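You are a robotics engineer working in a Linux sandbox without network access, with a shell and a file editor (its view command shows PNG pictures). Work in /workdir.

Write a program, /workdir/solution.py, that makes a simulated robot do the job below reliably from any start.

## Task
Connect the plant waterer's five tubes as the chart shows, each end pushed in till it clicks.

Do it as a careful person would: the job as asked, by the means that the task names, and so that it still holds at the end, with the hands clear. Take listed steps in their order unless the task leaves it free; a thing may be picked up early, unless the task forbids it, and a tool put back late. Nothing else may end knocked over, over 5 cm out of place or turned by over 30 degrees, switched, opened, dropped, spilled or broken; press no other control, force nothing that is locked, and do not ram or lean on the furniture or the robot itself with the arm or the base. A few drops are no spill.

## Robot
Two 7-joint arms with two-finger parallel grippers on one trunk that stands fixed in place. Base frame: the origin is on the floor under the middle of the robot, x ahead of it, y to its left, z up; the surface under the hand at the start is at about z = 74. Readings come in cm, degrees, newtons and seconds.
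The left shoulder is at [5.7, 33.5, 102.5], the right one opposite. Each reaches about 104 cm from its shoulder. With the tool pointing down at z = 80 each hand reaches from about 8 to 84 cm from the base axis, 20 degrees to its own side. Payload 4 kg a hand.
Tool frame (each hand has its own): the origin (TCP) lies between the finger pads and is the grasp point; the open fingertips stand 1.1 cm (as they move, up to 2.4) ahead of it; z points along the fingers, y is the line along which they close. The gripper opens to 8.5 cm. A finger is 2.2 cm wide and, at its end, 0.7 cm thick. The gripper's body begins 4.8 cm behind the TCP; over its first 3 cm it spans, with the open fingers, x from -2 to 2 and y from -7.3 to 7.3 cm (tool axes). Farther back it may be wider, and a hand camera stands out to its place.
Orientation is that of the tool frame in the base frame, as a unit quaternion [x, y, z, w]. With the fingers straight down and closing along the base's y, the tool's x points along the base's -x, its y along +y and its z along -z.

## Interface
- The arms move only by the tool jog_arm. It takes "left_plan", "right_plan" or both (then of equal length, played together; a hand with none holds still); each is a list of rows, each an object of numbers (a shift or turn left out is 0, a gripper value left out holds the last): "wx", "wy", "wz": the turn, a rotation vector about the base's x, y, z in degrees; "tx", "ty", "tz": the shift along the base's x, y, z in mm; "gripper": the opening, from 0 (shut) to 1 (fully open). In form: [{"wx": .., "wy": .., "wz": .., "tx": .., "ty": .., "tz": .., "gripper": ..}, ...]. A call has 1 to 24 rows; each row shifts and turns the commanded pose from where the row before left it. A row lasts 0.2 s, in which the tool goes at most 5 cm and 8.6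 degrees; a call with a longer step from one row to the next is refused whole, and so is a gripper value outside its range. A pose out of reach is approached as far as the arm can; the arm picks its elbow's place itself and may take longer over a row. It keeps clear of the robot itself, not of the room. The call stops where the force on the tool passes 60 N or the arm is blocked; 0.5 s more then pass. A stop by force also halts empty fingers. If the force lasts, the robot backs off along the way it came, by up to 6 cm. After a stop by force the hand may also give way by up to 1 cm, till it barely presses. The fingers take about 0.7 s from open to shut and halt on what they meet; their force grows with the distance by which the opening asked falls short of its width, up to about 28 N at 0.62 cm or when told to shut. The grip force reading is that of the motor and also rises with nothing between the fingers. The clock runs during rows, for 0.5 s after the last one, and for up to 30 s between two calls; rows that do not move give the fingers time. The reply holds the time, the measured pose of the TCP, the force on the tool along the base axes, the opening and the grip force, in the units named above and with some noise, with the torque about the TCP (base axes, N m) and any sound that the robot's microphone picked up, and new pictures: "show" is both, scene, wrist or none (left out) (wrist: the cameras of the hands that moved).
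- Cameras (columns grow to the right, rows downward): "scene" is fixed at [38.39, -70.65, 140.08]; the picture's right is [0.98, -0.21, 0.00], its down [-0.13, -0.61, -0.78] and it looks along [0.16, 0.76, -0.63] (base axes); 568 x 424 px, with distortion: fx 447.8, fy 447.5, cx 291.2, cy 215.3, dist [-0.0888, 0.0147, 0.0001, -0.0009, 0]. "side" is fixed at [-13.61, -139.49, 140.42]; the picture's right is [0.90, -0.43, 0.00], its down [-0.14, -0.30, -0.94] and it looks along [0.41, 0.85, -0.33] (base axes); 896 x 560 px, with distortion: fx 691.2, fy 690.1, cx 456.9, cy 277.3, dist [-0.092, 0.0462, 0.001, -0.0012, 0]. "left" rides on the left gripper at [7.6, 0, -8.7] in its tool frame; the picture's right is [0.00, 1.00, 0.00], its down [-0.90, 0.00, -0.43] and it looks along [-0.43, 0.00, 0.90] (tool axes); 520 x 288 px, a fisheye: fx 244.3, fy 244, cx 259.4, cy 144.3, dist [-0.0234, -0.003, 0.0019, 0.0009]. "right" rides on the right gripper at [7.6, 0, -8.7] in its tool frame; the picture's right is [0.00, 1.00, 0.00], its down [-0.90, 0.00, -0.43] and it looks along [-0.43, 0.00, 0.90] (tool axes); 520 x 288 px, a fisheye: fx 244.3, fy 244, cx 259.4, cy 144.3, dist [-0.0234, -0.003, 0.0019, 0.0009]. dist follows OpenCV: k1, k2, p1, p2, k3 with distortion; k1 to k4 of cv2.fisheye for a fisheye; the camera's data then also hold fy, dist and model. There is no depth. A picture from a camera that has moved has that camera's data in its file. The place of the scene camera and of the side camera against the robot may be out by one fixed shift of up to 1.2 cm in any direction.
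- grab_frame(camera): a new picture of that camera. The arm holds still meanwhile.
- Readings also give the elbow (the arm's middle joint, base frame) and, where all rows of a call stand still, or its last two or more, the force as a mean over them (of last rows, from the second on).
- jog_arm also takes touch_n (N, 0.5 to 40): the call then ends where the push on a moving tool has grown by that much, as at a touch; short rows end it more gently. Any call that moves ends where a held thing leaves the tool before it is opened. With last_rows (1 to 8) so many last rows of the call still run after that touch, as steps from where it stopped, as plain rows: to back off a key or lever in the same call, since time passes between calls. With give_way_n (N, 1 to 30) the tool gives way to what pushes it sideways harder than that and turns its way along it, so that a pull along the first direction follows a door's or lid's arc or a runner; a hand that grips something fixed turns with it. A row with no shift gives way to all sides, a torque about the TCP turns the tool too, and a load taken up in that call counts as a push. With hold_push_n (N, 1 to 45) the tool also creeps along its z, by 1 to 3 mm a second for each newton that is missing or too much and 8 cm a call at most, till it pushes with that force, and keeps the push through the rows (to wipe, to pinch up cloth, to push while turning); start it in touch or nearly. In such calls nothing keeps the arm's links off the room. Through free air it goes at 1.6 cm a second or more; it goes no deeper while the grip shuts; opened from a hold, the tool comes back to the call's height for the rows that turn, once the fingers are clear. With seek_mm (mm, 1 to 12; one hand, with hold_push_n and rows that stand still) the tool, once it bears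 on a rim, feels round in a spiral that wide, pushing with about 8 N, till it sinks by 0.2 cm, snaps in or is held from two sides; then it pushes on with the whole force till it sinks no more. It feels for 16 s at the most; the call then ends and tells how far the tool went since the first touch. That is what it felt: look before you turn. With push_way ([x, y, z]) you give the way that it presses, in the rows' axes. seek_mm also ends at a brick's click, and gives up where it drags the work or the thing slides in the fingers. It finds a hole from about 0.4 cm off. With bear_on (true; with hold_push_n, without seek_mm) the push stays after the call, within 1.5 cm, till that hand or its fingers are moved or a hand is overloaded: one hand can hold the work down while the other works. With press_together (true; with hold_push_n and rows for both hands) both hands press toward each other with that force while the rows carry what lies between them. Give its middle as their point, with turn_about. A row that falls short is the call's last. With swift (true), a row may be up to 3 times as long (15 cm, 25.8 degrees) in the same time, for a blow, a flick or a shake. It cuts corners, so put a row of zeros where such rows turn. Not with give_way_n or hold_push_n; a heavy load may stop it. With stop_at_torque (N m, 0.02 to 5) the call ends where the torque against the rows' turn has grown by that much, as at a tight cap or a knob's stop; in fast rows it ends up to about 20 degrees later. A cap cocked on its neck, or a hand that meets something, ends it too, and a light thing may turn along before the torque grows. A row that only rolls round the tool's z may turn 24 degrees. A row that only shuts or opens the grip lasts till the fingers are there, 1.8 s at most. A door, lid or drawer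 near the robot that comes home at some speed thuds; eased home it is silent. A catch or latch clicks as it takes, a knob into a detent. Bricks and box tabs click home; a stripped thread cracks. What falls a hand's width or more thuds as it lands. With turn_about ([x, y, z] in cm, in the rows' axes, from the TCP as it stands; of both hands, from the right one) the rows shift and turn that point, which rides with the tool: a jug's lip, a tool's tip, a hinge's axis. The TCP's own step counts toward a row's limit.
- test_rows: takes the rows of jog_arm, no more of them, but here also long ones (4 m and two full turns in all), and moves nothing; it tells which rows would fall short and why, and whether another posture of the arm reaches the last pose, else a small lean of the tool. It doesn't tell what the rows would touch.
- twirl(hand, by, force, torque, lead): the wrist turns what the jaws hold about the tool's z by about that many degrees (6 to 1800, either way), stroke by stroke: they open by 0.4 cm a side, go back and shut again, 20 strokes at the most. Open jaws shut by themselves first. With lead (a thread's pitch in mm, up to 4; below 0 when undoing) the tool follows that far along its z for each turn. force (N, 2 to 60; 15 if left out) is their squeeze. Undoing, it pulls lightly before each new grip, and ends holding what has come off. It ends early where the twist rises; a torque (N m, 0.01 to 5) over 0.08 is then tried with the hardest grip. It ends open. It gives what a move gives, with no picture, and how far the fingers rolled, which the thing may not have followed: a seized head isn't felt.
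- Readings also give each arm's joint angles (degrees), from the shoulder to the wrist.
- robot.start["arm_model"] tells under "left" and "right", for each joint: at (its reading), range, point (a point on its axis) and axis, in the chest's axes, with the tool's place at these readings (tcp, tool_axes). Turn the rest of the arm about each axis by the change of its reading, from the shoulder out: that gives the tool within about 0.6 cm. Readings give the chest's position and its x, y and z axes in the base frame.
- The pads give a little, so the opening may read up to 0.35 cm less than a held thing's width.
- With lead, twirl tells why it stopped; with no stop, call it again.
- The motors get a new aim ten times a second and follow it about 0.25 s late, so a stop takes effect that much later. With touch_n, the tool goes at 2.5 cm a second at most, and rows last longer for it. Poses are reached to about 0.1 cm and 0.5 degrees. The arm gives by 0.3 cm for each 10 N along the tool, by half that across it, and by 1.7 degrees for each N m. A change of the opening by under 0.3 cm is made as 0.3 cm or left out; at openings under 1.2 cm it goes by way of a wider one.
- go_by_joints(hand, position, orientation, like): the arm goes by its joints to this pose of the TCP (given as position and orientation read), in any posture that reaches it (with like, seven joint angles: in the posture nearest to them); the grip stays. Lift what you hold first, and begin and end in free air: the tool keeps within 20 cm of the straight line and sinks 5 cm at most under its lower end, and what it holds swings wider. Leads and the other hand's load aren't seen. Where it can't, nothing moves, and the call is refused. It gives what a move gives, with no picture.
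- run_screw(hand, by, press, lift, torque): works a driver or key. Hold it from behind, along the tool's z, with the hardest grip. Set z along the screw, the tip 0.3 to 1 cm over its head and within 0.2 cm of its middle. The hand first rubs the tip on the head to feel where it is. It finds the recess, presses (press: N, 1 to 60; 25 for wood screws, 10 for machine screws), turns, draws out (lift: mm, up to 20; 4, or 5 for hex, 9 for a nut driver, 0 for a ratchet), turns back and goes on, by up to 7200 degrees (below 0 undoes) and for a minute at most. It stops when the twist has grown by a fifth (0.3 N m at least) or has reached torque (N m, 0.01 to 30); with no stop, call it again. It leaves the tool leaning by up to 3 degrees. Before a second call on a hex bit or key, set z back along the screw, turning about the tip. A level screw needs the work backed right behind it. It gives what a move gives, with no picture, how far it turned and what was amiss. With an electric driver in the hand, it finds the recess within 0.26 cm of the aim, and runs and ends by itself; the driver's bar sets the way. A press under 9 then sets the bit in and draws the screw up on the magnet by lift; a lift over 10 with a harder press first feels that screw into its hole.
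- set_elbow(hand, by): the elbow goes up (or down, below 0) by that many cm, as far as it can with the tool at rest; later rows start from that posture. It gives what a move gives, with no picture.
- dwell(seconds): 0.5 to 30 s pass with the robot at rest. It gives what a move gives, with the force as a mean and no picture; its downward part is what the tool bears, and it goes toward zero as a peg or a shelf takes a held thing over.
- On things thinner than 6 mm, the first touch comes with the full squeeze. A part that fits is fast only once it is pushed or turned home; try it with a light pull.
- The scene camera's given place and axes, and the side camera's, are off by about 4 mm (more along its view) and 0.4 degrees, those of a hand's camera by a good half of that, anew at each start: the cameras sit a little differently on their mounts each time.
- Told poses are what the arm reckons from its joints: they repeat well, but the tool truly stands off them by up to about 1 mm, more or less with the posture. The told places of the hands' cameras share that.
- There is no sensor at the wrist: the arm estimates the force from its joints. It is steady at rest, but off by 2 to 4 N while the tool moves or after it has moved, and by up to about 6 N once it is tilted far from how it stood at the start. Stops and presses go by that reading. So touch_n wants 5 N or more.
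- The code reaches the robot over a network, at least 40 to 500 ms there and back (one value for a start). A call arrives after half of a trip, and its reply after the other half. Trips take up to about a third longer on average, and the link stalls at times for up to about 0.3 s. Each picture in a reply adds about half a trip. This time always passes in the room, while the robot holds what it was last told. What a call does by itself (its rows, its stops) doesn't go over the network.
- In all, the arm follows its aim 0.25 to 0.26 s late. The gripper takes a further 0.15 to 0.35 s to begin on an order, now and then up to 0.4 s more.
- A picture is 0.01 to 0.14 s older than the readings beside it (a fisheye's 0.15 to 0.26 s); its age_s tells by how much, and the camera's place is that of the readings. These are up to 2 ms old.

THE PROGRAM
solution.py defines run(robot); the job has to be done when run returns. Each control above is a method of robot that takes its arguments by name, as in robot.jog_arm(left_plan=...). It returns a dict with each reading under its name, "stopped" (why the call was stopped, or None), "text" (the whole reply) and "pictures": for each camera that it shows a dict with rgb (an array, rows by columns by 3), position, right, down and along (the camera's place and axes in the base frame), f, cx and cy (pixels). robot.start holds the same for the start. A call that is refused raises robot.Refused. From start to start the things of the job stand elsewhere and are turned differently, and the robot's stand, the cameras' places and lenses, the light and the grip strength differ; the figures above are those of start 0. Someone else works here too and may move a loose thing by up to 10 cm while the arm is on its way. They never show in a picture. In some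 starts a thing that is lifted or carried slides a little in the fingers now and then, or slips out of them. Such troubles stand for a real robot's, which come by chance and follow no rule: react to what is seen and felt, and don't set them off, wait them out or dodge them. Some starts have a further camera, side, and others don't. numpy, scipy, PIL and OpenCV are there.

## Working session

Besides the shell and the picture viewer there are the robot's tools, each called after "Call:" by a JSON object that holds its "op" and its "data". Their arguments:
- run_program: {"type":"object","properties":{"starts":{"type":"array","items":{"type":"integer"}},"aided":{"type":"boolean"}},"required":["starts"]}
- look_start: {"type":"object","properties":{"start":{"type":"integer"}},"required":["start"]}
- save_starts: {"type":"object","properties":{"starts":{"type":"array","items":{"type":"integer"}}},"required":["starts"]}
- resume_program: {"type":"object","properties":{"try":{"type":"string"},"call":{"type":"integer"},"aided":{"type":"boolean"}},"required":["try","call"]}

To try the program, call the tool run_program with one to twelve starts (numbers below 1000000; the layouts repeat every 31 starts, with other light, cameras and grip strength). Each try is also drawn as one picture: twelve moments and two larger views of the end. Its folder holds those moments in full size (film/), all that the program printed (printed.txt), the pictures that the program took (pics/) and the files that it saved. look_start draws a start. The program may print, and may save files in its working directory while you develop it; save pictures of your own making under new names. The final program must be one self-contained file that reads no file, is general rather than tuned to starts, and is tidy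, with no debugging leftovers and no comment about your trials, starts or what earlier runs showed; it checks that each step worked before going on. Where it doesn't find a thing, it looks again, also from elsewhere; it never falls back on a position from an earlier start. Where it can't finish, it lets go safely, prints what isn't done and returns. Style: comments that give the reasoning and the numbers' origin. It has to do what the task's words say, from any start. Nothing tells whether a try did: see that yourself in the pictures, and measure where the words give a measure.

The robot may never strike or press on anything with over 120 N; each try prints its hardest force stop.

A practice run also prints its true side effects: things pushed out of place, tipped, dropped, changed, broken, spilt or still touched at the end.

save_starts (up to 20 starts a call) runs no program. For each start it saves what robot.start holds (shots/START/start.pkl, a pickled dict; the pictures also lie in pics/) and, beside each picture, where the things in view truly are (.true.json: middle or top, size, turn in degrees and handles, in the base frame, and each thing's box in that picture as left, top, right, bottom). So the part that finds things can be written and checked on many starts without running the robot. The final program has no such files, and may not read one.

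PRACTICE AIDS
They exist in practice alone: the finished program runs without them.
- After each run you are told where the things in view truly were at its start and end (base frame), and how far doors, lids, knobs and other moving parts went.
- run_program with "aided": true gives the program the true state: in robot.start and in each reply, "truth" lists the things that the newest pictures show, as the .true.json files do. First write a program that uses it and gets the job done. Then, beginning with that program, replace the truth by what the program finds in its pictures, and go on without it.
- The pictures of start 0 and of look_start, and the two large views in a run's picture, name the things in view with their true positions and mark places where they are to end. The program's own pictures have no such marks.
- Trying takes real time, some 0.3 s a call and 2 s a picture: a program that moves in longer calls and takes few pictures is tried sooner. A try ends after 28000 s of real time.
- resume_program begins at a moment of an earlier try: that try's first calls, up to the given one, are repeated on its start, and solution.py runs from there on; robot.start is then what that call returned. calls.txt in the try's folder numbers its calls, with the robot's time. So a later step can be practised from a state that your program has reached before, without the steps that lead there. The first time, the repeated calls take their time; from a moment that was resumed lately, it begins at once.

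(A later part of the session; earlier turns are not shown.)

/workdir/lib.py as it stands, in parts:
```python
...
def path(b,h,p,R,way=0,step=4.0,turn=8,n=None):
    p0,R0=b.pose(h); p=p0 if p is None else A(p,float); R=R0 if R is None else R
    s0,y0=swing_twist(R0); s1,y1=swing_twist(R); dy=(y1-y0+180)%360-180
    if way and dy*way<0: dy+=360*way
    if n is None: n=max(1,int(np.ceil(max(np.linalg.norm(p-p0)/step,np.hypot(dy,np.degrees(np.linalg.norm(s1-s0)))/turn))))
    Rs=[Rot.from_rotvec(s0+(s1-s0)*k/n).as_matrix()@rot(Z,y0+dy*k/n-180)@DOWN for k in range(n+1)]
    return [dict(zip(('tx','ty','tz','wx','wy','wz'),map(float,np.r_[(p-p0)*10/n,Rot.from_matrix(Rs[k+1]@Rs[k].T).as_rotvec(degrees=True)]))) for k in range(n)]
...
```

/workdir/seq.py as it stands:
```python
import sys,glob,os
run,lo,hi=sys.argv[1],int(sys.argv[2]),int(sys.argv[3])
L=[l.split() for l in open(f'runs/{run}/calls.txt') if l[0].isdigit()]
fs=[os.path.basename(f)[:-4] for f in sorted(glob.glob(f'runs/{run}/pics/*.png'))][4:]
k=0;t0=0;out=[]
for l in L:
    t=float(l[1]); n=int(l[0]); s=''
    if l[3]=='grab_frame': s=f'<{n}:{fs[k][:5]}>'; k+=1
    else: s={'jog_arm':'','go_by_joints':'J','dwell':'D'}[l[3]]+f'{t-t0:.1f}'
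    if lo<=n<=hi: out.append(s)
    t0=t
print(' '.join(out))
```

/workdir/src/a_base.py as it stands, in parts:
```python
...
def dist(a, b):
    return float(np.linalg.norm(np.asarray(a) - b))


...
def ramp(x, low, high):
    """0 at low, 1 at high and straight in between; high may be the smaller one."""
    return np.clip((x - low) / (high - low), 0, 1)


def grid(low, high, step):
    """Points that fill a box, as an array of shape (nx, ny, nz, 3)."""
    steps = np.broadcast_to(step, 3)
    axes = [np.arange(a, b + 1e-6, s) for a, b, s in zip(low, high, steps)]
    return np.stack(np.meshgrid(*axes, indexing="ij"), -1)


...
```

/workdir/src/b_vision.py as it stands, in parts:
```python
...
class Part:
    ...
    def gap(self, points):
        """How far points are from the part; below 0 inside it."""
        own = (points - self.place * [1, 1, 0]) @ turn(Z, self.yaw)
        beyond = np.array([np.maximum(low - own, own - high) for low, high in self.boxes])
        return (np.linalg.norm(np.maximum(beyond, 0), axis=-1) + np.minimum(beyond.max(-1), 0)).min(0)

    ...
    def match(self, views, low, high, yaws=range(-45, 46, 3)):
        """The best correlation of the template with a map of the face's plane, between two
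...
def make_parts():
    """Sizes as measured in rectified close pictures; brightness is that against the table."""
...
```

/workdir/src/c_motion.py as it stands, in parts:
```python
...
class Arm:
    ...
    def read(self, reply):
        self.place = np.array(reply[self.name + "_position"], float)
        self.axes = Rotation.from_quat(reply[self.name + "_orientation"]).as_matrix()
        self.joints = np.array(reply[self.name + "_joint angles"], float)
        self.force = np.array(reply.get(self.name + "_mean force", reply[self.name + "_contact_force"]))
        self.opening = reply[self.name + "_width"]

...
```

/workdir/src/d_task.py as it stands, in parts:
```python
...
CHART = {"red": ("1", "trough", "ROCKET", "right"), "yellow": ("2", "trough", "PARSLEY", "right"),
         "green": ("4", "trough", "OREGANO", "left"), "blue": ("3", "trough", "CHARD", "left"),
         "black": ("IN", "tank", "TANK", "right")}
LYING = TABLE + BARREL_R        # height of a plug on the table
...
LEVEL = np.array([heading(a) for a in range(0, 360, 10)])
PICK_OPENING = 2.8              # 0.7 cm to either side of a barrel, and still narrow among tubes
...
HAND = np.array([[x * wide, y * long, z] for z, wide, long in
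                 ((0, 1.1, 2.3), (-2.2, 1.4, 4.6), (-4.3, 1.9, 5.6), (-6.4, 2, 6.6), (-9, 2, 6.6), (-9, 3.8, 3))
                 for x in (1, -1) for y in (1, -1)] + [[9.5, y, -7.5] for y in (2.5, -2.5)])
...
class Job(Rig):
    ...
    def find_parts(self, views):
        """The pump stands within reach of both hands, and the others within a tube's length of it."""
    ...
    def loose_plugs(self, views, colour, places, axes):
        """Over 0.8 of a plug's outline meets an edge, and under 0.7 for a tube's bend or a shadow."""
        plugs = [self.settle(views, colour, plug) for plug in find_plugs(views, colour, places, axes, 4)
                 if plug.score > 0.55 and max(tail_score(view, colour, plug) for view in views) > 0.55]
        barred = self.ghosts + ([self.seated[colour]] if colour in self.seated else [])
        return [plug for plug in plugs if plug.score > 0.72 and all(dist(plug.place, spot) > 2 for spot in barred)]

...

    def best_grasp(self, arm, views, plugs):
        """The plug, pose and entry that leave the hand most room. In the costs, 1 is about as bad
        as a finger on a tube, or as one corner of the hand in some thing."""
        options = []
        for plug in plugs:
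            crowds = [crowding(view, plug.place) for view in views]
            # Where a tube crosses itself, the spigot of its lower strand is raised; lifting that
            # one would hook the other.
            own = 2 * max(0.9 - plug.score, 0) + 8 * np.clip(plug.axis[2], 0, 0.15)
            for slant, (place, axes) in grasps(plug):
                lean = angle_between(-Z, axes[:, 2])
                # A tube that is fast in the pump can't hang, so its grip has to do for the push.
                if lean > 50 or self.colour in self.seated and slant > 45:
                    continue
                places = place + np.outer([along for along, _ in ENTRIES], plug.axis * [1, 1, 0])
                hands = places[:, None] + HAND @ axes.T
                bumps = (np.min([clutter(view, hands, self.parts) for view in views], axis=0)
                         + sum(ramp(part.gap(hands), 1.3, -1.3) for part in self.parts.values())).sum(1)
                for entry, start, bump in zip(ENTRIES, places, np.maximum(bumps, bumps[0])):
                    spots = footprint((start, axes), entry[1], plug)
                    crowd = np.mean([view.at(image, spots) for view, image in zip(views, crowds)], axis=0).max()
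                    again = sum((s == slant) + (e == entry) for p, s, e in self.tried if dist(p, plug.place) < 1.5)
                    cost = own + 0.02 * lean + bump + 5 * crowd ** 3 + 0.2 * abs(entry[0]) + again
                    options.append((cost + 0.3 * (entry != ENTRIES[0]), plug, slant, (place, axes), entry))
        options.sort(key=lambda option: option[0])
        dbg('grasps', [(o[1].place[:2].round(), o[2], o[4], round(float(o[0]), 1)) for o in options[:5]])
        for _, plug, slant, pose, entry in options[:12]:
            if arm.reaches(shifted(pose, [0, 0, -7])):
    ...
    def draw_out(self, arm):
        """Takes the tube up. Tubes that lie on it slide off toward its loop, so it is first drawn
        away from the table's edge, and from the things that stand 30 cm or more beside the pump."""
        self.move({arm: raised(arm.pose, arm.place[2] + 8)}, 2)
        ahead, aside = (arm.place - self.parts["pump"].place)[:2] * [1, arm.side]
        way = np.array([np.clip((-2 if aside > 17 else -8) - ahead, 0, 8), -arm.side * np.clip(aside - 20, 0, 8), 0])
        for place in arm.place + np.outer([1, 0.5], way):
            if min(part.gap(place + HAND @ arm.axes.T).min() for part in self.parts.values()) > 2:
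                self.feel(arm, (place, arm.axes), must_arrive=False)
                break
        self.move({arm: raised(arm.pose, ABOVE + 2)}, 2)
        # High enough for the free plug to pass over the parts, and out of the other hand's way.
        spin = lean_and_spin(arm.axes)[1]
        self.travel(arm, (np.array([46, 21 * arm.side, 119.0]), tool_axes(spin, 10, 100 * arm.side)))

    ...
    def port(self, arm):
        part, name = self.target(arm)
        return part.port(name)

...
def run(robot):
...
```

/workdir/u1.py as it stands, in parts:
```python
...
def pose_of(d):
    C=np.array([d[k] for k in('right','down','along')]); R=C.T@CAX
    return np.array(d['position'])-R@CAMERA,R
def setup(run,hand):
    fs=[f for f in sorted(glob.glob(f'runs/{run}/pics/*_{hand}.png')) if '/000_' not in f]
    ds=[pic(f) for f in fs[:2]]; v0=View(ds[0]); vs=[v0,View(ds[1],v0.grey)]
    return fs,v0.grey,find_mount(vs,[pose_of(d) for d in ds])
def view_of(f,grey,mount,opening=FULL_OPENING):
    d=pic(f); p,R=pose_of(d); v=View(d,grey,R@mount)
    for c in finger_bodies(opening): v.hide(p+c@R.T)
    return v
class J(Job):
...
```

View /tmp/m1.png

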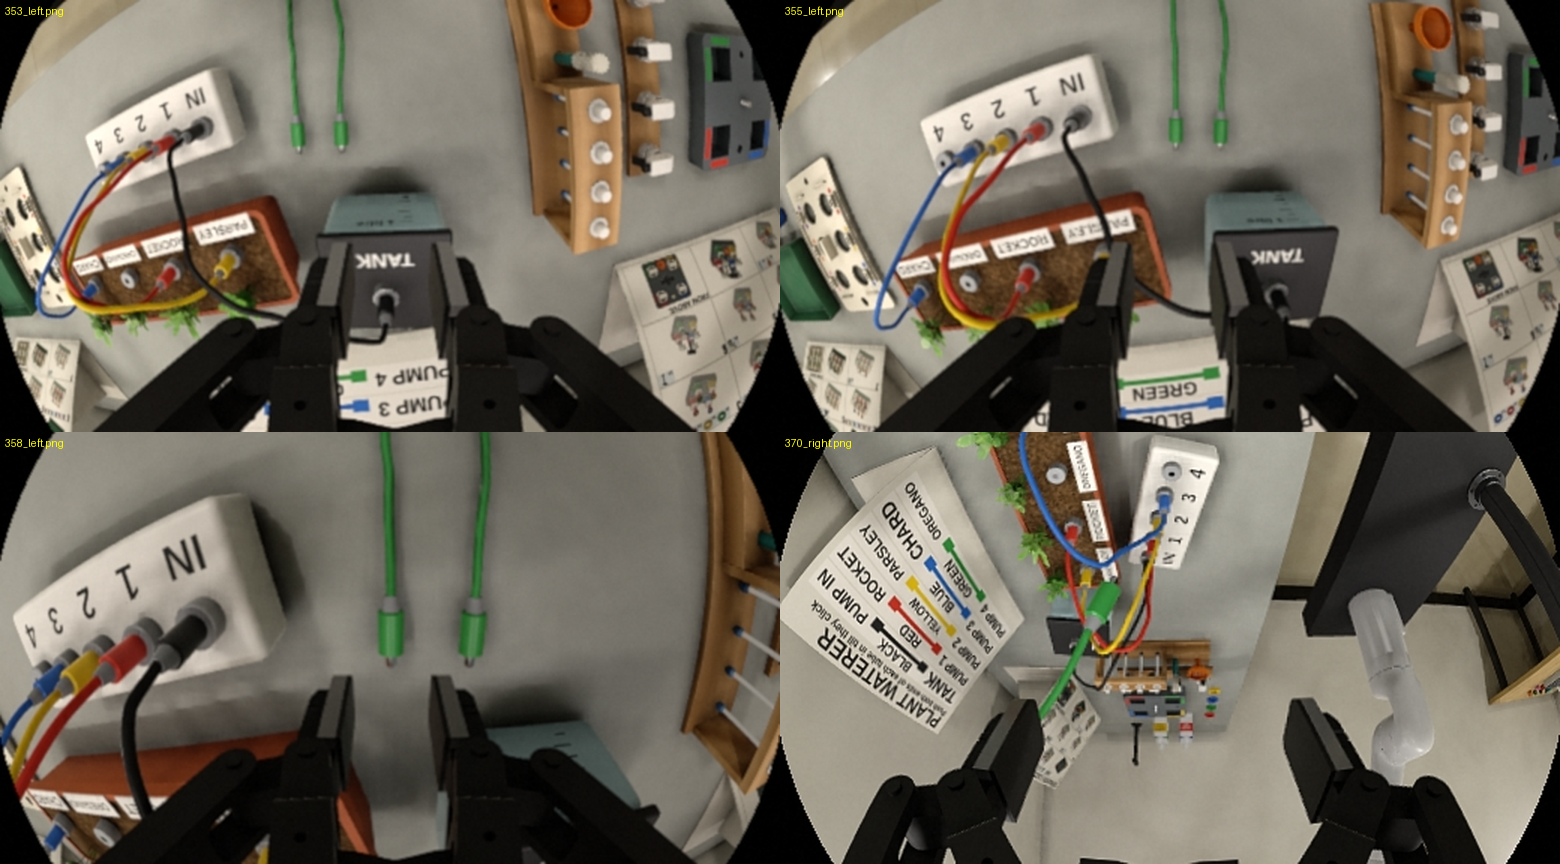

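```bash
cd /workdir && python3 - <<'E'
p='src/d_task.py'; s=open(p).read()
def rep(a,b):
    global s
    assert s.count(a)==1,a
    s=s.replace(a,b)
rep('''    def best_grasp(self, arm, views, plugs):
''','''    def arch_gap(self, points):
        """How far points are from the finished tubes, seen from above. These arch from port to
        port, and a hand that comes down on one drags the light pump along."""
        arches = [np.linspace(self.parts["pump"].port(inlet), self.parts[part].port(outlet), 40)
                  for colour, (inlet, part, outlet, _) in CHART.items()
                  if colour in self.seated and colour not in self.todo]
        if not arches:
            return np.full(points.shape[:-1], np.inf)
        return cKDTree(np.concatenate(arches)[:, :2]).query(points[..., :2])[0]

    def best_grasp(self, arm, views, plugs):
''')
rep('''                         + sum(ramp(part.gap(hands), 1.3, -1.3) for part in self.parts.values())).sum(1)
''','''                         + sum(ramp(part.gap(hands), 1.3, -1.3) for part in self.parts.values())
                         + 0.5 * ramp(self.arch_gap(hands), 2.0, 0.5)).sum(1)       # a tube gives a little
''')
rep('''            if min(part.gap(place + HAND @ arm.axes.T).min() for part in self.parts.values()) > 2:
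''','''            hand = place + HAND @ arm.axes.T
            if min(self.arch_gap(hand).min(), *(part.gap(hand).min() for part in self.parts.values())) > 2:
''')
open(p,'w').write(s)
E
cat > u13.py <<'E'
from u1 import *
import os,load
from multiprocessing import Pool
cv2.setNumThreads(1)
LOG=[]; load.dbg=lambda *a:LOG.append(a)
class A:
    def reaches(s,p): return True
def one(run):
    j=J(); j.parts=make_parts(); views=[]; S={}
    for h in('left','right'):
        S[h]=fs,grey,mount=setup(run,h); views+=[view_of(f,grey,mount) for f in fs[:2]]
    j.find_parts(views); p=j.parts['pump']; out=[]
    fs,grey,mount=S['left']; v=view_of(fs[-1],grey,mount)
    sc,pl,yaw=p.match([v],p.place[:2]-6,p.place[:2]+6)
    out.append(f'{run} layout {int(run.split("start")[1])%31} pump moved {dist(pl[:2],p.place[:2]):.1f} turned {yaw-p.yaw:.0f} score {sc:.2f}')
    if run[:3]=='048':
      # the pick-ups: pairs of pictures at z 109.7
      picks=[]
      for h in S:
        fs,grey,mount=S[h]; P=[pose_of(json.load(open(f[:-4]+'.json'))) for f in fs]
        picks+=[(fs[k].split('/')[-1][:3],h,k,(P[k][0]+P[k+1][0])/2) for k in range(len(fs)-1) if all(abs(P[k+i][0][2]-101)<0.3 and P[k+i][1][2,2]<-0.999 for i in(0,1))]
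      j.todo=list(CHART); j.seated={}
      for n,h,k,mid in sorted(picks,key=lambda t:t[0]):
        fs,grey,mount=S[h]; vs=[view_of(f,grey,mount,PICK_OPENING) for f in fs[k:k+2]]
        pls={c:j.loose_plugs(vs,c,grid([mid[0]-7,mid[1]-7,LYING],[mid[0]+7,mid[1]+7,LYING+1],0.2),LEVEL) for c in CHART}
        c=min(CHART,key=lambda c:min([dist(q.place[:2],mid[:2]) for q in pls[c]]+[99]))
        if c not in j.todo: j.todo.append(c); j.seated.pop(c)
        j.colour=c; res=[]
        for seated in({},dict(j.seated)):
            keep=j.seated; j.seated=seated; j.tried=[]; LOG.clear(); j.best_grasp(A(),vs,pls[c]); j.seated=keep; res.append(LOG[-1][1][:1])
        if str(res[0])!=str(res[1]): out.append(f'    {n} {c} old {res[0]} new {res[1]}')
        j.todo.remove(c); j.seated[c]=j.parts['pump'].port(CHART[c][0])
    return '\n'.join(out)
if __name__=='__main__':
    runs=[os.path.basename(r) for r in sorted(glob.glob('runs/048_start*'))]
    with Pool(2) as p:
        for x in p.imap(one,runs): print(x,flush=True)
E
time timeout 400 python3 u13.py
```

```text
048_start161209 layout 9 pump moved 0.6 turned 0 score 0.68
048_start195324 layout 24 pump moved 2.5 turned -15 score 0.73
    353 green old [(array([50., 29.]), 90, (0.0, 2.8), 0.0)] new [(array([50., 29.]), 55, (0.0, 2.8), 0.7)]
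048_start291423 layout 23 pump moved 0.5 turned 0 score 0.67
    355 green old [(array([52., 22.]), 90, (0.0, 2.8), 0.0)] new [(array([52., 22.]), 55, (0.0, 2.8), 0.7)]
048_start418519 layout 19 pump moved 0.6 turned 0 score 0.66
048_start452625 layout 25 pump moved 0.5 turned 0 score 0.69
048_start496196 layout 10 pump moved 0.5 turned 0 score 0.69
048_start548710 layout 10 pump moved 0.4 turned 0 score 0.65
048_start644813 layout 13 pump moved 0.4 turned 0 score 0.69
048_start771922 layout 22 pump moved 0.4 turned 0 score 0.70
048_start840109 layout 9 pump moved 0.6 turned 0 score 0.66
048_start936204 layout 4 pump moved 0.5 turned 0 score 0.67
048_start96110 layout 10 pump moved 0.4 turned 0 score 0.68
real	0m54.486s
user	1m41.727s
sys	0m1.117s
```

```bash
cd /workdir && python3 final.py && python3 -m py_compile solution.py && cp solution.py old/final_049.py && cp -r src old/src_049 && diff old/final_048.py solution.py
```

```text
unused in port_outline {'_view'}
unused def run
1491 lines
1078a1079,1088
>     def arch_gap(self, points):
>         """How far points are from the finished tubes, seen from above. These arch from port to
>         port, and a hand that comes down on one drags the light pump along."""
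>         arches = [np.linspace(self.parts["pump"].port(inlet), self.parts[part].port(outlet), 40)
>                   for colour, (inlet, part, outlet, _) in CHART.items()
>                   if colour in self.seated and colour not in self.todo]
>         if not arches:
>             return np.full(points.shape[:-1], np.inf)
>         return cKDTree(np.concatenate(arches)[:, :2]).query(points[..., :2])[0]
> 
1096c1106,1107
<                          + sum(ramp(part.gap(hands), 1.3, -1.3) for part in self.parts.values())).sum(1)
---
>                          + sum(ramp(part.gap(hands), 1.3, -1.3) for part in self.parts.values())
>                          + 0.5 * ramp(self.arch_gap(hands), 2.0, 0.5)).sum(1)       # a tube gives a little
1161c1172,1173
<             if min(part.gap(place + HAND @ arm.axes.T).min() for part in self.parts.values()) > 2:
---
>             hand = place + HAND @ arm.axes.T
>             if min(self.arch_gap(hand).min(), *(part.gap(hand).min() for part in self.parts.values())) > 2:
```

Call:
{"op": "run_program", "data": {"starts": [195324,102324,136423,238719,313110,387501,517724,585923,660309,747114,874226,982718]}}

```text
start 195324: the program ran to its end; ended at 890 s after 387 calls; force stops 0; side effects: none; picture: runs/049_start195324/film.png
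truly, at the start (base frame, cm): blue tube middle [42.1, 38.4, 74.4]; blue tube connector middle [50.7, 42.6, 74.7], turned -76.0 degrees; blue tube connector middle [51.8, 38.3, 74.7], turned -76.0 degrees; black tube middle [29.7, 35.2, 74.4]; black tube connector middle [39.3, 33.7, 74.7], turned -112.0 degrees; black tube connector middle [37.6, 29.7, 74.7], turned -112.0 degrees; green tube middle [40.3, 28.2, 74.4]; green tube connector middle [50.0, 28.4, 74.7], turned -102.0 degrees; green tube connector middle [49.1, 24.1, 74.7], turned -102.0 degrees; red tube middle [33.4, -4.6, 74.4]; red tube connector middle [43.0, -5.9, 74.7], turned -111.0 degrees; red tube connector middle [41.4, -10.0, 74.7], turned -111.0 degrees; yellow tube middle [38.8, -20.5, 74.4]; yellow tube connector middle [48.3, -18.6, 74.7], turned -92.0 degrees; yellow tube connector middle [48.2, -23.0, 74.7], turned -92.0 degrees; dip tube middle [50.2, 50.5, 79.9], turned 90.0 degrees
truly, at the end (base frame, cm): blue tube middle [46.2, -4.9, 90.9]; blue tube connector middle [48.8, -9.8, 82.6], turned 95.0 degrees; blue tube connector middle [45.0, 0.2, 80.9], turned 99.0 degrees; black tube middle [54.5, 20.4, 89.8]; black tube connector middle [62.6, 30.2, 86.3], turned -120.0 degrees; black tube connector middle [46.9, 11.6, 80.7], turned -83.0 degrees; green tube middle [47.3, -2.1, 91.0]; green tube connector middle [44.4, -3.4, 80.7], turned -42.0 degrees; green tube connector middle [52.3, -0.6, 82.9], turned -19.0 degrees; red tube middle [49.4, 7.8, 91.1]; red tube connector middle [54.5, 7.4, 83.0], turned 170.0 degrees; red tube connector middle [46.3, 7.8, 80.7], turned -157.0 degrees; yellow tube middle [51.2, 8.7, 90.5]; yellow tube connector middle [45.7, 4.1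, 80.7], turned 54.0 degrees; yellow tube connector middle [56.7, 15.3, 82.9], turned 20.0 degrees; pot holder middle [51.0, -34.0, 75.8], turned 0.0 degrees
Not done: the red tube isn't seen in both of its ports.
Not done: the yellow tube isn't seen in both of its ports.
Not done: the green tube isn't seen in both of its ports.
Not done: the blue tube isn't seen in both of its ports.
Not done: the black tube isn't seen in both of its ports.

start 102324: the program ran to its end; ended at 904 s after 386 calls; force stops 0; side effects: none; picture: runs/049_start102324/film.png
truly, at the start (base frame, cm): blue tube middle [42.1, 38.4, 74.4]; blue tube connector middle [50.7, 42.6, 74.7], turned -76.0 degrees; blue tube connector middle [51.7, 38.3, 74.7], turned -76.0 degrees; black tube middle [29.7, 35.3, 74.4]; black tube connector middle [39.3, 33.7, 74.7], turned -112.0 degrees; black tube connector middle [37.6, 29.7, 74.7], turned -112.0 degrees; green tube middle [40.3, 28.2, 74.4]; green tube connector middle [50.0, 28.4, 74.7], turned -102.0 degrees; green tube connector middle [49.1, 24.1, 74.7], turned -102.0 degrees; red tube middle [33.4, -4.6, 74.4]; red tube connector middle [43.0, -5.9, 74.7], turned -111.0 degrees; red tube connector middle [41.4, -10.0, 74.7], turned -111.0 degrees; yellow tube middle [38.8, -20.5, 74.4]; yellow tube connector middle [48.3, -18.6, 74.7], turned -92.0 degrees; yellow tube connector middle [48.2, -23.0, 74.7], turned -92.0 degrees; dip tube middle [50.2, 50.5, 79.9], turned 90.0 degrees
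truly, at the end (base frame, cm): blue tube middle [51.9, -0.8, 89.2]; blue tube connector middle [58.2, -9.1, 82.9], turned 128.0 degrees; blue tube connector middle [45.1, 4.9, 80.7], turned 115.0 degrees; black tube middle [53.7, 22.4, 90.5]; black tube connector middle [62.6, 30.2, 86.3], turned -113.0 degrees; black tube connector middle [45.1, 16.3, 80.7], turned -63.0 degrees; green tube middle [50.9, 0.2, 90.8]; green tube connector middle [45.2, 1.1, 80.7], turned -35.0 degrees; green tube connector middle [58.0, -1.0, 82.9], turned -3.0 degrees; red tube middle [50.8, 10.1, 90.7]; red tube connector middle [57.8, 7.3, 82.9], turned -175.0 degrees; red tube connector middle [45.1, 12.5, 80.7], turned -144.0 degrees; yellow tube middle [51.4, 10.9, 90.6]; yellow tube connector middle [45.1, 8.7, 80.7], turned 67.0 degrees; yellow tube connector middle [57.7, 15.4, 82.9], turned 44.0 degrees; sealed water tank middle [62.2, 30.3, 79.6], turned -100.0 degrees
All five tubes are connected; each end clicked.

start 136423: the program ran to its end; ended at 811 s after 385 calls; force stops 0; side effects: none; picture: runs/049_start136423/film.png
truly, at the start (base frame, cm): blue tube middle [32.2, 31.5, 74.2]; blue tube connector middle [40.4, 36.5, 74.7], turned -72.0 degrees; blue tube connector middle [41.8, 32.3, 74.7], turned -72.0 degrees; black tube middle [35.0, 20.0, 74.4]; black tube connector middle [44.1, 22.9, 74.7], turned -87.0 degrees; black tube connector middle [44.6, 18.6, 74.7], turned -86.0 degrees; green tube middle [43.1, 23.6, 74.4]; green tube connector middle [52.6, 21.6, 74.7], turned -115.0 degrees; green tube connector middle [50.7, 17.6, 74.7], turned -115.0 degrees; red tube middle [41.3, -12.7, 74.4]; red tube connector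 middle [50.7, -10.3, 74.7], turned -89.0 degrees; red tube connector middle [50.8, -14.7, 74.7], turned -89.0 degrees; yellow tube middle [37.7, -19.5, 74.4]; yellow tube connector middle [47.3, -18.6, 74.7], turned -98.0 degrees; yellow tube connector middle [46.7, -22.9, 74.7], turned -97.0 degrees; drip pump middle [49.3, 2.8, 76.8], turned -83.0 degrees
truly, at the end (base frame, cm): blue tube middle [56.6, -4.7, 89.7]; blue tube connector middle [62.0, -12.5, 83.0], turned 135.0 degrees; blue tube connector middle [51.0, -0.9, 80.7], turned 125.0 degrees; black tube middle [57.3, 17.8, 90.4]; black tube connector middle [65.2, 26.8, 86.3], turned -122.0 degrees; black tube connector middle [49.6, 10.5, 80.7], turned -68.0 degrees; green tube middle [56.0, -4.4, 90.9]; green tube connector middle [51.4, -4.6, 80.7], turned -28.0 degrees; green tube connector middle [62.3, -4.4, 82.9], turned -15.0 degrees; red tube middle [55.6, 5.4, 90.8]; red tube connector middle [62.6, 3.8, 82.9], turned 179.0 degrees; red tube connector middle [50.1, 6.7, 80.7], turned -145.0 degrees; yellow tube middle [56.9, 6.3, 90.5]; yellow tube connector middle [50.5, 2.9, 80.7], turned 71.0 degrees; yellow tube connector middle [62.9, 12.0, 82.9], turned 34.0 degrees; dip tube middle [55.2, 45.5, 79.9], turned 90.0 degrees
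All five tubes are connected; each end clicked.

start 238719: the program ran to its end; ended at 847 s after 411 calls; force stops 0; side effects: none; picture: runs/049_start238719/film.png
truly, at the start (base frame, cm): blue tube middle [32.7, 32.3, 74.8]; blue tube connector middle [40.5, 37.5, 74.7], turned -65.0 degrees; blue tube connector middle [42.4, 33.4, 74.7], turned -65.0 degrees; black tube middle [24.7, 29.7, 74.4]; black tube connector middle [34.3, 28.8, 74.7], turned -109.0 degrees; black tube connector middle [32.9, 24.6, 74.7], turned -109.0 degrees; green tube middle [36.2, 27.0, 74.4]; green tube connector middle [45.2, 23.3, 74.7], turned -126.0 degrees; green tube connector middle [42.6, 19.8, 74.7], turned -126.0 degrees; red tube middle [23.2, -17.0, 74.5]; red tube connector middle [30.1, -10.2, 74.8], turned -58.0 degrees; red tube connector middle [32.2, -13.7, 74.7], turned -57.0 degrees; yellow tube middle [25.6, -17.0, 74.6]; yellow tube connector middle [34.8, -20.2, 74.7], turned -122.0 degrees; yellow tube connector middle [32.4, -23.7, 74.7], turned -121.0 degrees; dip tube middle [48.8, 45.5, 79.9], turned 90.0 degrees
truly, at the end (base frame, cm): blue tube middle [47.3, -6.7, 89.7]; blue tube connector middle [53.0, -14.6, 83.0], turned 122.0 degrees; blue tube connector middle [42.7, -0.9, 80.7], turned 112.0 degrees; black tube middle [49.1, 16.7, 91.0]; black tube connector middle [56.4, 24.9, 86.3], turned -117.0 degrees; black tube connector middle [42.2, 10.5, 80.7], turned -67.0 degrees; green tube middle [47.2, -5.1, 91.0]; green tube connector middle [52.9, -6.5, 83.0], turned 138.0 degrees; green tube connector middle [42.8, -4.7, 80.8], turned 118.0 degrees; red tube middle [46.6, 4.4, 90.9]; red tube connector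 middle [52.7, 1.8, 83.0], turned -175.0 degrees; red tube connector middle [42.3, 6.6, 80.7], turned -142.0 degrees; yellow tube middle [47.5, 5.3, 90.8]; yellow tube connector middle [42.5, 2.9, 80.7], turned 68.0 degrees; yellow tube connector middle [52.6, 9.9, 82.9], turned 42.0 degrees; dip tube middle [45.2, 45.5, 79.9], turned 90.0 degrees
red tube: the hand has pushed the hanging plug aside
red tube: the hanging plug has moved
All five tubes are connected; each end clicked.

start 313110: the program ran to its end; ended at 797 s after 390 calls; force stops 0; side effects: none; picture: runs/049_start313110/film.png
truly, at the start (base frame, cm): blue tube middle [23.8, 19.4, 74.3]; blue tube connector middle [33.2, 21.6, 74.7], turned -90.0 degrees; blue tube connector middle [33.2, 17.3, 74.7], turned -90.0 degrees; black tube middle [33.1, 19.5, 74.7]; black tube connector middle [42.7, 19.7, 74.7], turned -103.0 degrees; black tube connector middle [41.7, 15.4, 74.7], turned -103.0 degrees; green tube middle [30.7, 12.1, 74.4]; green tube connector middle [40.3, 11.4, 74.7], turned -108.0 degrees; green tube connector middle [39.0, 7.2, 74.7], turned -108.0 degrees; red tube middle [26.5, -23.3, 74.4]; red tube connector middle [36.1, -22.2, 74.7], turned -96.0 degrees; red tube connector middle [35.6, -26.6, 74.7], turned -97.0 degrees; yellow tube middle [28.2, -30.6, 74.4]; yellow tube connector middle [37.8, -32.3, 74.7], turned -114.0 degrees; yellow tube connector middle [35.9, -36.3, 74.7], turned -113.0 degrees; sealed water tank middle [52.9, 17.8, 79.6], turned -89.0 degrees
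truly, at the end (base frame, cm): blue tube middle [48.0, -16.0, 90.0]; blue tube connector middle [53.8, -23.4, 82.9], turned 139.0 degrees; blue tube connector middle [41.0, -10.8, 80.7], turned 126.0 degrees; black tube middle [46.6, 7.9, 90.5]; black tube connector middle [39.3, 0.5, 80.7], turned 82.0 degrees; black tube connector middle [53.4, 17.8, 86.3], turned 32.0 degrees; green tube middle [46.4, -15.4, 90.9]; green tube connector middle [41.5, -14.6, 80.7], turned -23.0 degrees; green tube connector middle [53.1, -15.2, 82.9], turned 3.0 degrees; red tube middle [45.5, -5.1, 90.7]; red tube connector middle [52.5, -7.1, 82.9], turned -171.0 degrees; red tube connector middle [39.8, -3.3, 80.7], turned -135.0 degrees; yellow tube middle [46.2, -4.1, 90.6]; yellow tube connector middle [40.4, -7.1, 80.7], turned 72.0 degrees; yellow tube connector middle [51.8, 1.1, 82.9], turned 43.0 degrees; dip tube middle [45.2, 35.5, 79.9], turned 90.0 degrees
All five tubes are connected; each end clicked.

start 387501: the program ran to its end; ended at 906 s after 384 calls; force stops 0; side effects: none; picture: runs/049_start387501/film.png
truly, at the start (base frame, cm): blue tube middle [40.3, 39.8, 74.4]; blue tube connector middle [49.5, 42.7, 74.7], turned -86.0 degrees; blue tube connector middle [49.8, 38.3, 74.7], turned -86.0 degrees; black tube middle [34.8, 30.2, 74.4]; black tube connector middle [43.5, 34.4, 74.7], turned -77.0 degrees; black tube connector middle [44.5, 30.1, 74.7], turned -77.0 degrees; green tube middle [37.7, 23.8, 74.4]; green tube connector middle [47.0, 26.2, 74.7], turned -89.0 degrees; green tube connector middle [47.1, 21.8, 74.7], turned -89.0 degrees; red tube middle [34.5, -7.0, 74.5]; red tube connector middle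 [44.1, -4.8, 74.7], turned -89.0 degrees; red tube connector middle [43.8, -9.7, 74.7], turned -93.0 degrees; yellow tube middle [35.6, -10.1, 74.4]; yellow tube connector middle [44.8, -14.1, 74.7], turned -128.0 degrees; yellow tube connector middle [40.0, -19.0, 74.7], turned -139.0 degrees; dip tube middle [50.2, 50.5, 79.9], turned 90.0 degrees
truly, at the end (base frame, cm): blue tube middle [53.2, -0.2, 90.3]; blue tube connector middle [57.9, -7.6, 82.9], turned 140.0 degrees; blue tube connector middle [47.6, 5.2, 80.7], turned 117.0 degrees; black tube middle [54.6, 22.1, 91.1]; black tube connector middle [47.6, 16.6, 80.7], turned 68.0 degrees; black tube connector middle [61.7, 30.4, 86.3], turned 33.0 degrees; green tube middle [51.5, 0.8, 91.0]; green tube connector middle [47.6, 1.4, 80.7], turned -37.0 degrees; green tube connector middle [57.6, 0.6, 83.0], turned -3.0 degrees; red tube middle [51.5, 10.9, 90.9]; red tube connector middle [57.3, 8.8, 82.9], turned -174.0 degrees; red tube connector middle [47.5, 12.7, 80.8], turned -147.0 degrees; yellow tube middle [52.4, 11.9, 90.8]; yellow tube connector middle [47.6, 9.0, 80.7], turned 67.0 degrees; yellow tube connector middle [57.0, 17.0, 82.9], turned 44.0 degrees; sealed water tank middle [61.3, 30.3, 79.6], turned -79.0 degrees
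All five tubes are connected; each end clicked.

start 517724: the program ran to its end; ended at 838 s after 387 calls; force stops 0; side effects: none; picture: runs/049_start517724/film.png
truly, at the start (base frame, cm): blue tube middle [42.1, 38.4, 74.4]; blue tube connector middle [50.7, 42.6, 74.7], turned -76.0 degrees; blue tube connector middle [51.7, 38.3, 74.7], turned -76.0 degrees; black tube middle [29.7, 35.3, 74.4]; black tube connector middle [39.3, 33.7, 74.7], turned -112.0 degrees; black tube connector middle [37.6, 29.7, 74.7], turned -112.0 degrees; green tube middle [40.3, 28.2, 74.4]; green tube connector middle [50.0, 28.4, 74.7], turned -102.0 degrees; green tube connector middle [49.1, 24.1, 74.7], turned -102.0 degrees; red tube middle [33.4, -4.6, 74.4]; red tube connector middle [43.0, -5.9, 74.7], turned -111.0 degrees; red tube connector middle [41.4, -10.0, 74.7], turned -111.0 degrees; yellow tube middle [38.8, -20.5, 74.4]; yellow tube connector middle [48.3, -18.6, 74.7], turned -92.0 degrees; yellow tube connector middle [48.2, -23.0, 74.7], turned -92.0 degrees; dip tube middle [50.2, 50.5, 79.9], turned 90.0 degrees
truly, at the end (base frame, cm): blue tube middle [51.8, -0.8, 89.3]; blue tube connector middle [58.1, -9.1, 83.0], turned 131.0 degrees; blue tube connector middle [45.1, 4.9, 80.8], turned 118.0 degrees; black tube middle [53.6, 22.5, 90.5]; black tube connector middle [62.6, 30.2, 86.3], turned -120.0 degrees; black tube connector middle [45.1, 16.3, 80.7], turned -72.0 degrees; green tube middle [50.8, 0.3, 90.8]; green tube connector middle [45.1, 1.1, 80.7], turned -36.0 degrees; green tube connector middle [57.9, -1.0, 82.9], turned -7.0 degrees; red tube middle [50.8, 10.4, 90.7]; red tube connector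 middle [57.8, 7.3, 82.9], turned 173.0 degrees; red tube connector middle [45.1, 12.5, 80.8], turned -153.0 degrees; yellow tube middle [51.2, 11.3, 90.7]; yellow tube connector middle [45.1, 8.7, 80.7], turned 66.0 degrees; yellow tube connector middle [57.7, 15.4, 82.9], turned 38.0 degrees; sealed water tank middle [62.2, 30.3, 79.6], turned -100.0 degrees
All five tubes are connected; each end clicked.

start 585923: the program ran to its end; ended at 933 s after 386 calls; force stops 0; side effects: none; picture: runs/049_start585923/film.png
truly, at the start (base frame, cm): blue tube middle [32.2, 31.5, 74.2]; blue tube connector middle [40.4, 36.5, 74.7], turned -72.0 degrees; blue tube connector middle [41.8, 32.3, 74.7], turned -72.0 degrees; black tube middle [35.0, 20.0, 74.4]; black tube connector middle [44.1, 22.9, 74.7], turned -87.0 degrees; black tube connector middle [44.6, 18.6, 74.7], turned -86.0 degrees; green tube middle [43.1, 23.6, 74.4]; green tube connector middle [52.6, 21.6, 74.7], turned -115.0 degrees; green tube connector middle [50.7, 17.6, 74.7], turned -115.0 degrees; red tube middle [41.3, -12.7, 74.4]; red tube connector middle [50.7, -10.3, 74.7], turned -89.0 degrees; red tube connector middle [50.8, -14.7, 74.7], turned -89.0 degrees; yellow tube middle [37.7, -19.5, 74.4]; yellow tube connector middle [47.3, -18.6, 74.7], turned -98.0 degrees; yellow tube connector middle [46.7, -22.9, 74.7], turned -97.0 degrees; dip tube middle [55.2, 45.5, 79.9], turned 90.0 degrees
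truly, at the end (base frame, cm): blue tube middle [56.6, -4.8, 89.7]; blue tube connector middle [62.0, -12.6, 83.0], turned 126.0 degrees; blue tube connector middle [51.0, -0.9, 80.7], turned 121.0 degrees; black tube middle [57.3, 17.8, 90.4]; black tube connector middle [65.2, 26.7, 86.3], turned -119.0 degrees; black tube connector middle [49.6, 10.5, 80.7], turned -67.0 degrees; green tube middle [56.1, -4.4, 90.9]; green tube connector middle [51.5, -4.6, 80.7], turned -31.0 degrees; green tube connector middle [62.4, -4.4, 82.9], turned -8.0 degrees; red tube middle [55.6, 5.3, 90.8]; red tube connector middle [62.6, 3.8, 82.9], turned -177.0 degrees; red tube connector middle [50.0, 6.7, 80.7], turned -141.0 degrees; yellow tube middle [57.0, 6.3, 90.5]; yellow tube connector middle [50.5, 2.9, 80.8], turned 72.0 degrees; yellow tube connector middle [63.0, 11.9, 82.9], turned 38.0 degrees; dip tube middle [55.2, 45.5, 79.9], turned 90.0 degrees
All five tubes are connected; each end clicked.

start 660309: the program ran to its end; ended at 835 s after 386 calls; force stops 0; side effects: none; picture: runs/049_start660309/film.png
truly, at the start (base frame, cm): blue tube middle [33.6, 39.9, 74.3]; blue tube connector middle [42.7, 36.6, 74.7], turned -123.0 degrees; blue tube connector middle [40.3, 32.9, 74.7], turned -123.0 degrees; black tube middle [31.8, 27.1, 73.7]; black tube connector middle [42.0, 27.6, 74.8], turned 106.0 degrees; black tube connector middle [37.8, 35.1, 75.7], turned 125.0 degrees; green tube middle [42.3, 19.3, 74.4]; green tube connector middle [51.9, 21.0, 74.7], turned -92.0 degrees; green tube connector middle [51.5, 16.8, 74.7], turned -93.0 degrees; red tube middle [39.9, -13.3, 74.4]; red tube connector middle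 [49.1, -10.4, 74.7], turned -86.0 degrees; red tube connector middle [49.4, -14.8, 74.7], turned -86.0 degrees; yellow tube middle [41.9, -20.9, 74.4]; yellow tube connector middle [51.6, -20.1, 74.7], turned -98.0 degrees; yellow tube connector middle [50.9, -24.4, 74.7], turned -98.0 degrees; dip tube middle [55.2, 45.5, 79.9], turned 90.0 degrees
truly, at the end (base frame, cm): blue tube middle [57.9, -7.2, 90.3]; blue tube connector middle [61.8, -14.9, 82.9], turned 133.0 degrees; blue tube connector middle [52.8, -1.3, 80.7], turned 115.0 degrees; black tube middle [59.9, 16.4, 91.0]; black tube connector middle [68.0, 24.1, 86.3], turned -149.0 degrees; black tube connector middle [52.6, 10.1, 80.7], turned -112.0 degrees; green tube middle [56.5, -6.1, 91.0]; green tube connector middle [53.0, -5.1, 80.7], turned -32.0 degrees; green tube connector middle [62.1, -6.7, 82.9], turned -3.0 degrees; red tube middle [56.7, 4.1, 90.9]; red tube connector middle [62.4, 1.5, 82.9], turned -179.0 degrees; red tube connector middle [52.6, 6.3, 80.7], turned -146.0 degrees; yellow tube middle [57.7, 5.0, 90.8]; yellow tube connector middle [52.8, 2.5, 80.7], turned 63.0 degrees; yellow tube connector middle [62.7, 9.6, 82.9], turned 40.0 degrees; dip tube middle [55.2, 45.5, 79.9], turned 90.0 degrees
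All five tubes are connected; each end clicked.

start 747114: the program ran to its end; ended at 839 s after 386 calls; force stops 0; side effects: none; picture: runs/049_start747114/film.png
truly, at the start (base frame, cm): blue tube middle [36.8, 17.9, 74.5]; blue tube connector middle [46.1, 21.4, 74.7], turned -81.0 degrees; blue tube connector middle [46.2, 16.8, 74.8], turned -82.0 degrees; black tube middle [46.1, 16.6, 74.4]; black tube connector middle [55.7, 18.1, 74.7], turned -94.0 degrees; black tube connector middle [55.4, 14.0, 74.7], turned -93.0 degrees; green tube middle [31.7, 7.5, 74.2]; green tube connector middle [40.8, 10.9, 74.7], turned -83.0 degrees; green tube connector middle [41.3, 6.5, 74.7], turned -83.0 degrees; red tube middle [43.7, -24.7, 74.4]; red tube connector middle [52.6, -21.0, 74.7], turned -81.0 degrees; red tube connector middle [53.3, -25.3, 74.7], turned -81.0 degrees; yellow tube middle [41.9, -39.7, 74.4]; yellow tube connector middle [49.0, -33.1, 74.7], turned -60.0 degrees; yellow tube connector middle [51.2, -36.9, 74.7], turned -60.0 degrees; drip pump middle [50.1, -6.8, 76.8], turned -100.0 degrees
truly, at the end (base frame, cm): blue tube middle [55.8, -16.3, 90.4]; blue tube connector middle [61.8, -22.9, 83.0], turned 139.0 degrees; blue tube connector middle [50.6, -10.8, 80.7], turned 107.0 degrees; black tube middle [59.6, 7.5, 90.8]; black tube connector middle [67.1, 16.2, 86.3], turned -114.0 degrees; black tube connector middle [52.7, 0.5, 80.7], turned -72.0 degrees; green tube middle [56.0, -13.4, 90.6]; green tube connector middle [62.2, -14.7, 82.9], turned 140.0 degrees; green tube connector middle [49.9, -14.5, 80.7], turned 108.0 degrees; red tube middle [56.5, -4.4, 90.9]; red tube connector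 middle [62.5, -6.4, 82.9], turned 178.0 degrees; red tube connector middle [52.0, -3.3, 80.7], turned -157.0 degrees; yellow tube middle [57.1, -3.8, 90.6]; yellow tube connector middle [51.3, -7.0, 80.7], turned 51.0 degrees; yellow tube connector middle [62.9, 1.7, 82.9], turned 32.0 degrees; dip tube middle [55.2, 35.5, 79.9], turned 90.0 degrees
All five tubes are connected; each end clicked.

start 874226: the program ran to its end; ended at 893 s after 386 calls; force stops 0; side effects: none; picture: runs/049_start874226/film.png
truly, at the start (base frame, cm): blue tube middle [36.9, 31.4, 74.4]; blue tube connector middle [46.5, 31.7, 74.7], turned -102.0 degrees; blue tube connector middle [45.6, 27.5, 74.7], turned -101.0 degrees; black tube middle [46.7, 25.3, 74.4]; black tube connector middle [56.6, 25.3, 74.7], turned -125.0 degrees; black tube connector middle [54.1, 21.7, 74.7], turned -125.0 degrees; green tube middle [43.7, 15.5, 74.4]; green tube connector middle [53.1, 17.6, 74.7], turned -90.0 degrees; green tube connector middle [53.1, 13.2, 74.7], turned -90.0 degrees; red tube middle [32.8, -14.2, 74.3]; red tube connector middle [41.1, -9.4, 74.7], turned -74.0 degrees; red tube connector middle [42.4, -13.6, 74.7], turned -74.0 degrees; yellow tube middle [46.7, -23.9, 74.4]; yellow tube connector middle [56.1, -26.2, 74.7], turned -117.0 degrees; yellow tube connector middle [54.1, -30.1, 74.7], turned -117.0 degrees; drip pump middle [50.8, -1.9, 76.8], turned -88.0 degrees
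truly, at the end (base frame, cm): blue tube middle [58.1, -9.9, 90.5]; blue tube connector middle [63.0, -16.3, 82.9], turned 140.0 degrees; blue tube connector middle [52.2, -5.7, 80.7], turned 119.0 degrees; black tube middle [59.5, 12.7, 90.4]; black tube connector middle [51.7, 5.7, 80.7], turned 57.0 degrees; black tube connector middle [66.5, 21.3, 86.3], turned 33.0 degrees; green tube middle [56.5, -9.1, 91.0]; green tube connector middle [52.3, -9.4, 80.7], turned -30.0 degrees; green tube connector middle [62.5, -8.2, 82.9], turned 1.0 degrees; red tube middle [56.1, 1.4, 90.9]; red tube connector middle [62.1, 0.0, 82.9], turned -175.0 degrees; red tube connector middle [51.9, 1.9, 80.7], turned -146.0 degrees; yellow tube middle [56.8, 2.5, 90.7]; yellow tube connector middle [61.7, 8.2, 82.9], turned -172.0 degrees; yellow tube connector middle [52.0, -1.8, 80.7], turned -141.0 degrees; dip tube middle [55.2, 40.5, 79.9], turned 90.0 degrees
All five tubes are connected; each end clicked.

start 982718: the program ran to its end; ended at 821 s after 384 calls; force stops 0; side effects: none; picture: runs/049_start982718/film.png
truly, at the start (base frame, cm): blue tube middle [36.6, 32.5, 74.4]; blue tube connector middle [44.8, 37.6, 74.7], turned -72.0 degrees; blue tube connector middle [46.2, 33.4, 74.7], turned -72.0 degrees; black tube middle [31.7, 23.2, 74.2]; black tube connector middle [39.4, 29.0, 74.7], turned -66.0 degrees; black tube connector middle [41.1, 25.0, 74.7], turned -66.0 degrees; green tube middle [43.7, 17.6, 74.4]; green tube connector middle [52.6, 21.3, 74.7], turned -81.0 degrees; green tube connector middle [53.3, 17.0, 74.7], turned -81.0 degrees; red tube middle [36.4, -14.8, 74.4]; red tube connector middle [45.2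, -10.9, 74.7], turned -79.0 degrees; red tube connector middle [46.1, -15.2, 74.7], turned -79.0 degrees; yellow tube middle [41.2, -22.6, 74.4]; yellow tube connector middle [50.9, -22.1, 74.7], turned -101.0 degrees; yellow tube connector middle [50.1, -26.4, 74.7], turned -101.0 degrees; dip tube middle [55.2, 45.5, 79.9], turned 90.0 degrees
truly, at the end (base frame, cm): blue tube middle [58.0, -5.5, 90.3]; blue tube connector middle [62.8, -13.0, 83.1], turned 135.0 degrees; blue tube connector middle [52.2, -0.4, 80.7], turned 124.0 degrees; black tube middle [57.6, 17.4, 90.8]; black tube connector middle [64.9, 26.0, 86.3], turned -113.0 degrees; black tube connector middle [50.2, 10.9, 80.7], turned -57.0 degrees; green tube middle [56.8, -4.9, 90.9]; green tube connector middle [52.8, -4.1, 80.7], turned -25.0 degrees; green tube connector middle [63.1, -4.8, 82.9], turned -1.0 degrees; red tube middle [56.3, 5.3, 90.8]; red tube connector middle [63.2, 3.4, 82.9], turned -170.0 degrees; red tube connector middle [50.9, 7.1, 80.7], turned -135.0 degrees; yellow tube middle [57.6, 6.4, 90.6]; yellow tube connector middle [51.5, 3.4, 80.7], turned 74.0 degrees; yellow tube connector middle [63.3, 11.6, 82.9], turned 43.0 degrees; dip tube middle [55.2, 45.5, 79.9], turned 90.0 degrees
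All five tubes are connected; each end clicked.
```

```bash
cd /workdir; python3 seq.py 049_start195324 300 387; python3 seq.py 049_start102324 345 387
```

```text
4.0 1.3 1.9 2.1 2.9 1.5 J14.6 1.6 <308:350_l> J13.7 1.0 1.5 <312:354_l> 1.5 <314:356_l> 3.1 7.5 <317:360_l> 3.8 1.4 1.7 2.8 2.3 J12.7 1.1 1.6 D2.7 <327:370_r> 2.1 <329:373_r> 5.5 <331:375_r> 3.8 <333:377_r> 1.8 1.6 <336:380_r> 1.8 3.5 1.9 1.6 J9.7 1.1 D2.7 <344:388_l> 2.1 <346:391_l> 2.5 <348:393_l> 3.7 <350:395_l> 1.8 1.7 <353:398_l> 1.5 2.7 <356:401_l> 1.9 2.9 <359:404_l> <360:405_r> 1.8 <362:407_l> <363:408_r> 1.7 <365:410_l> <366:411_r> 1.5 1.3 1.8 3.6 1.2 3.8 1.3 1.9 2.1 2.2 J2.8 1.5 J2.1 1.1 <381:427_l> 1.6 J12.1 1.0 <385:431_r> J12.2 1.0
<345:391_l> 1.8 <347:393_l> 3.9 <349:395_l> 1.8 1.8 <352:398_l> 1.8 2.7 <355:402_l> 2.0 2.9 <358:405_l> <359:406_r> 1.7 <361:408_l> <362:409_r> 1.8 <364:411_l> <365:412_r> 1.8 1.2 1.7 4.0 1.2 3.9 2.0 1.9 2.2 2.1 J2.9 1.6 J2.1 1.1 <380:427_l> 1.5 J12.1 1.3 <384:432_r> J12.2 1.1
```

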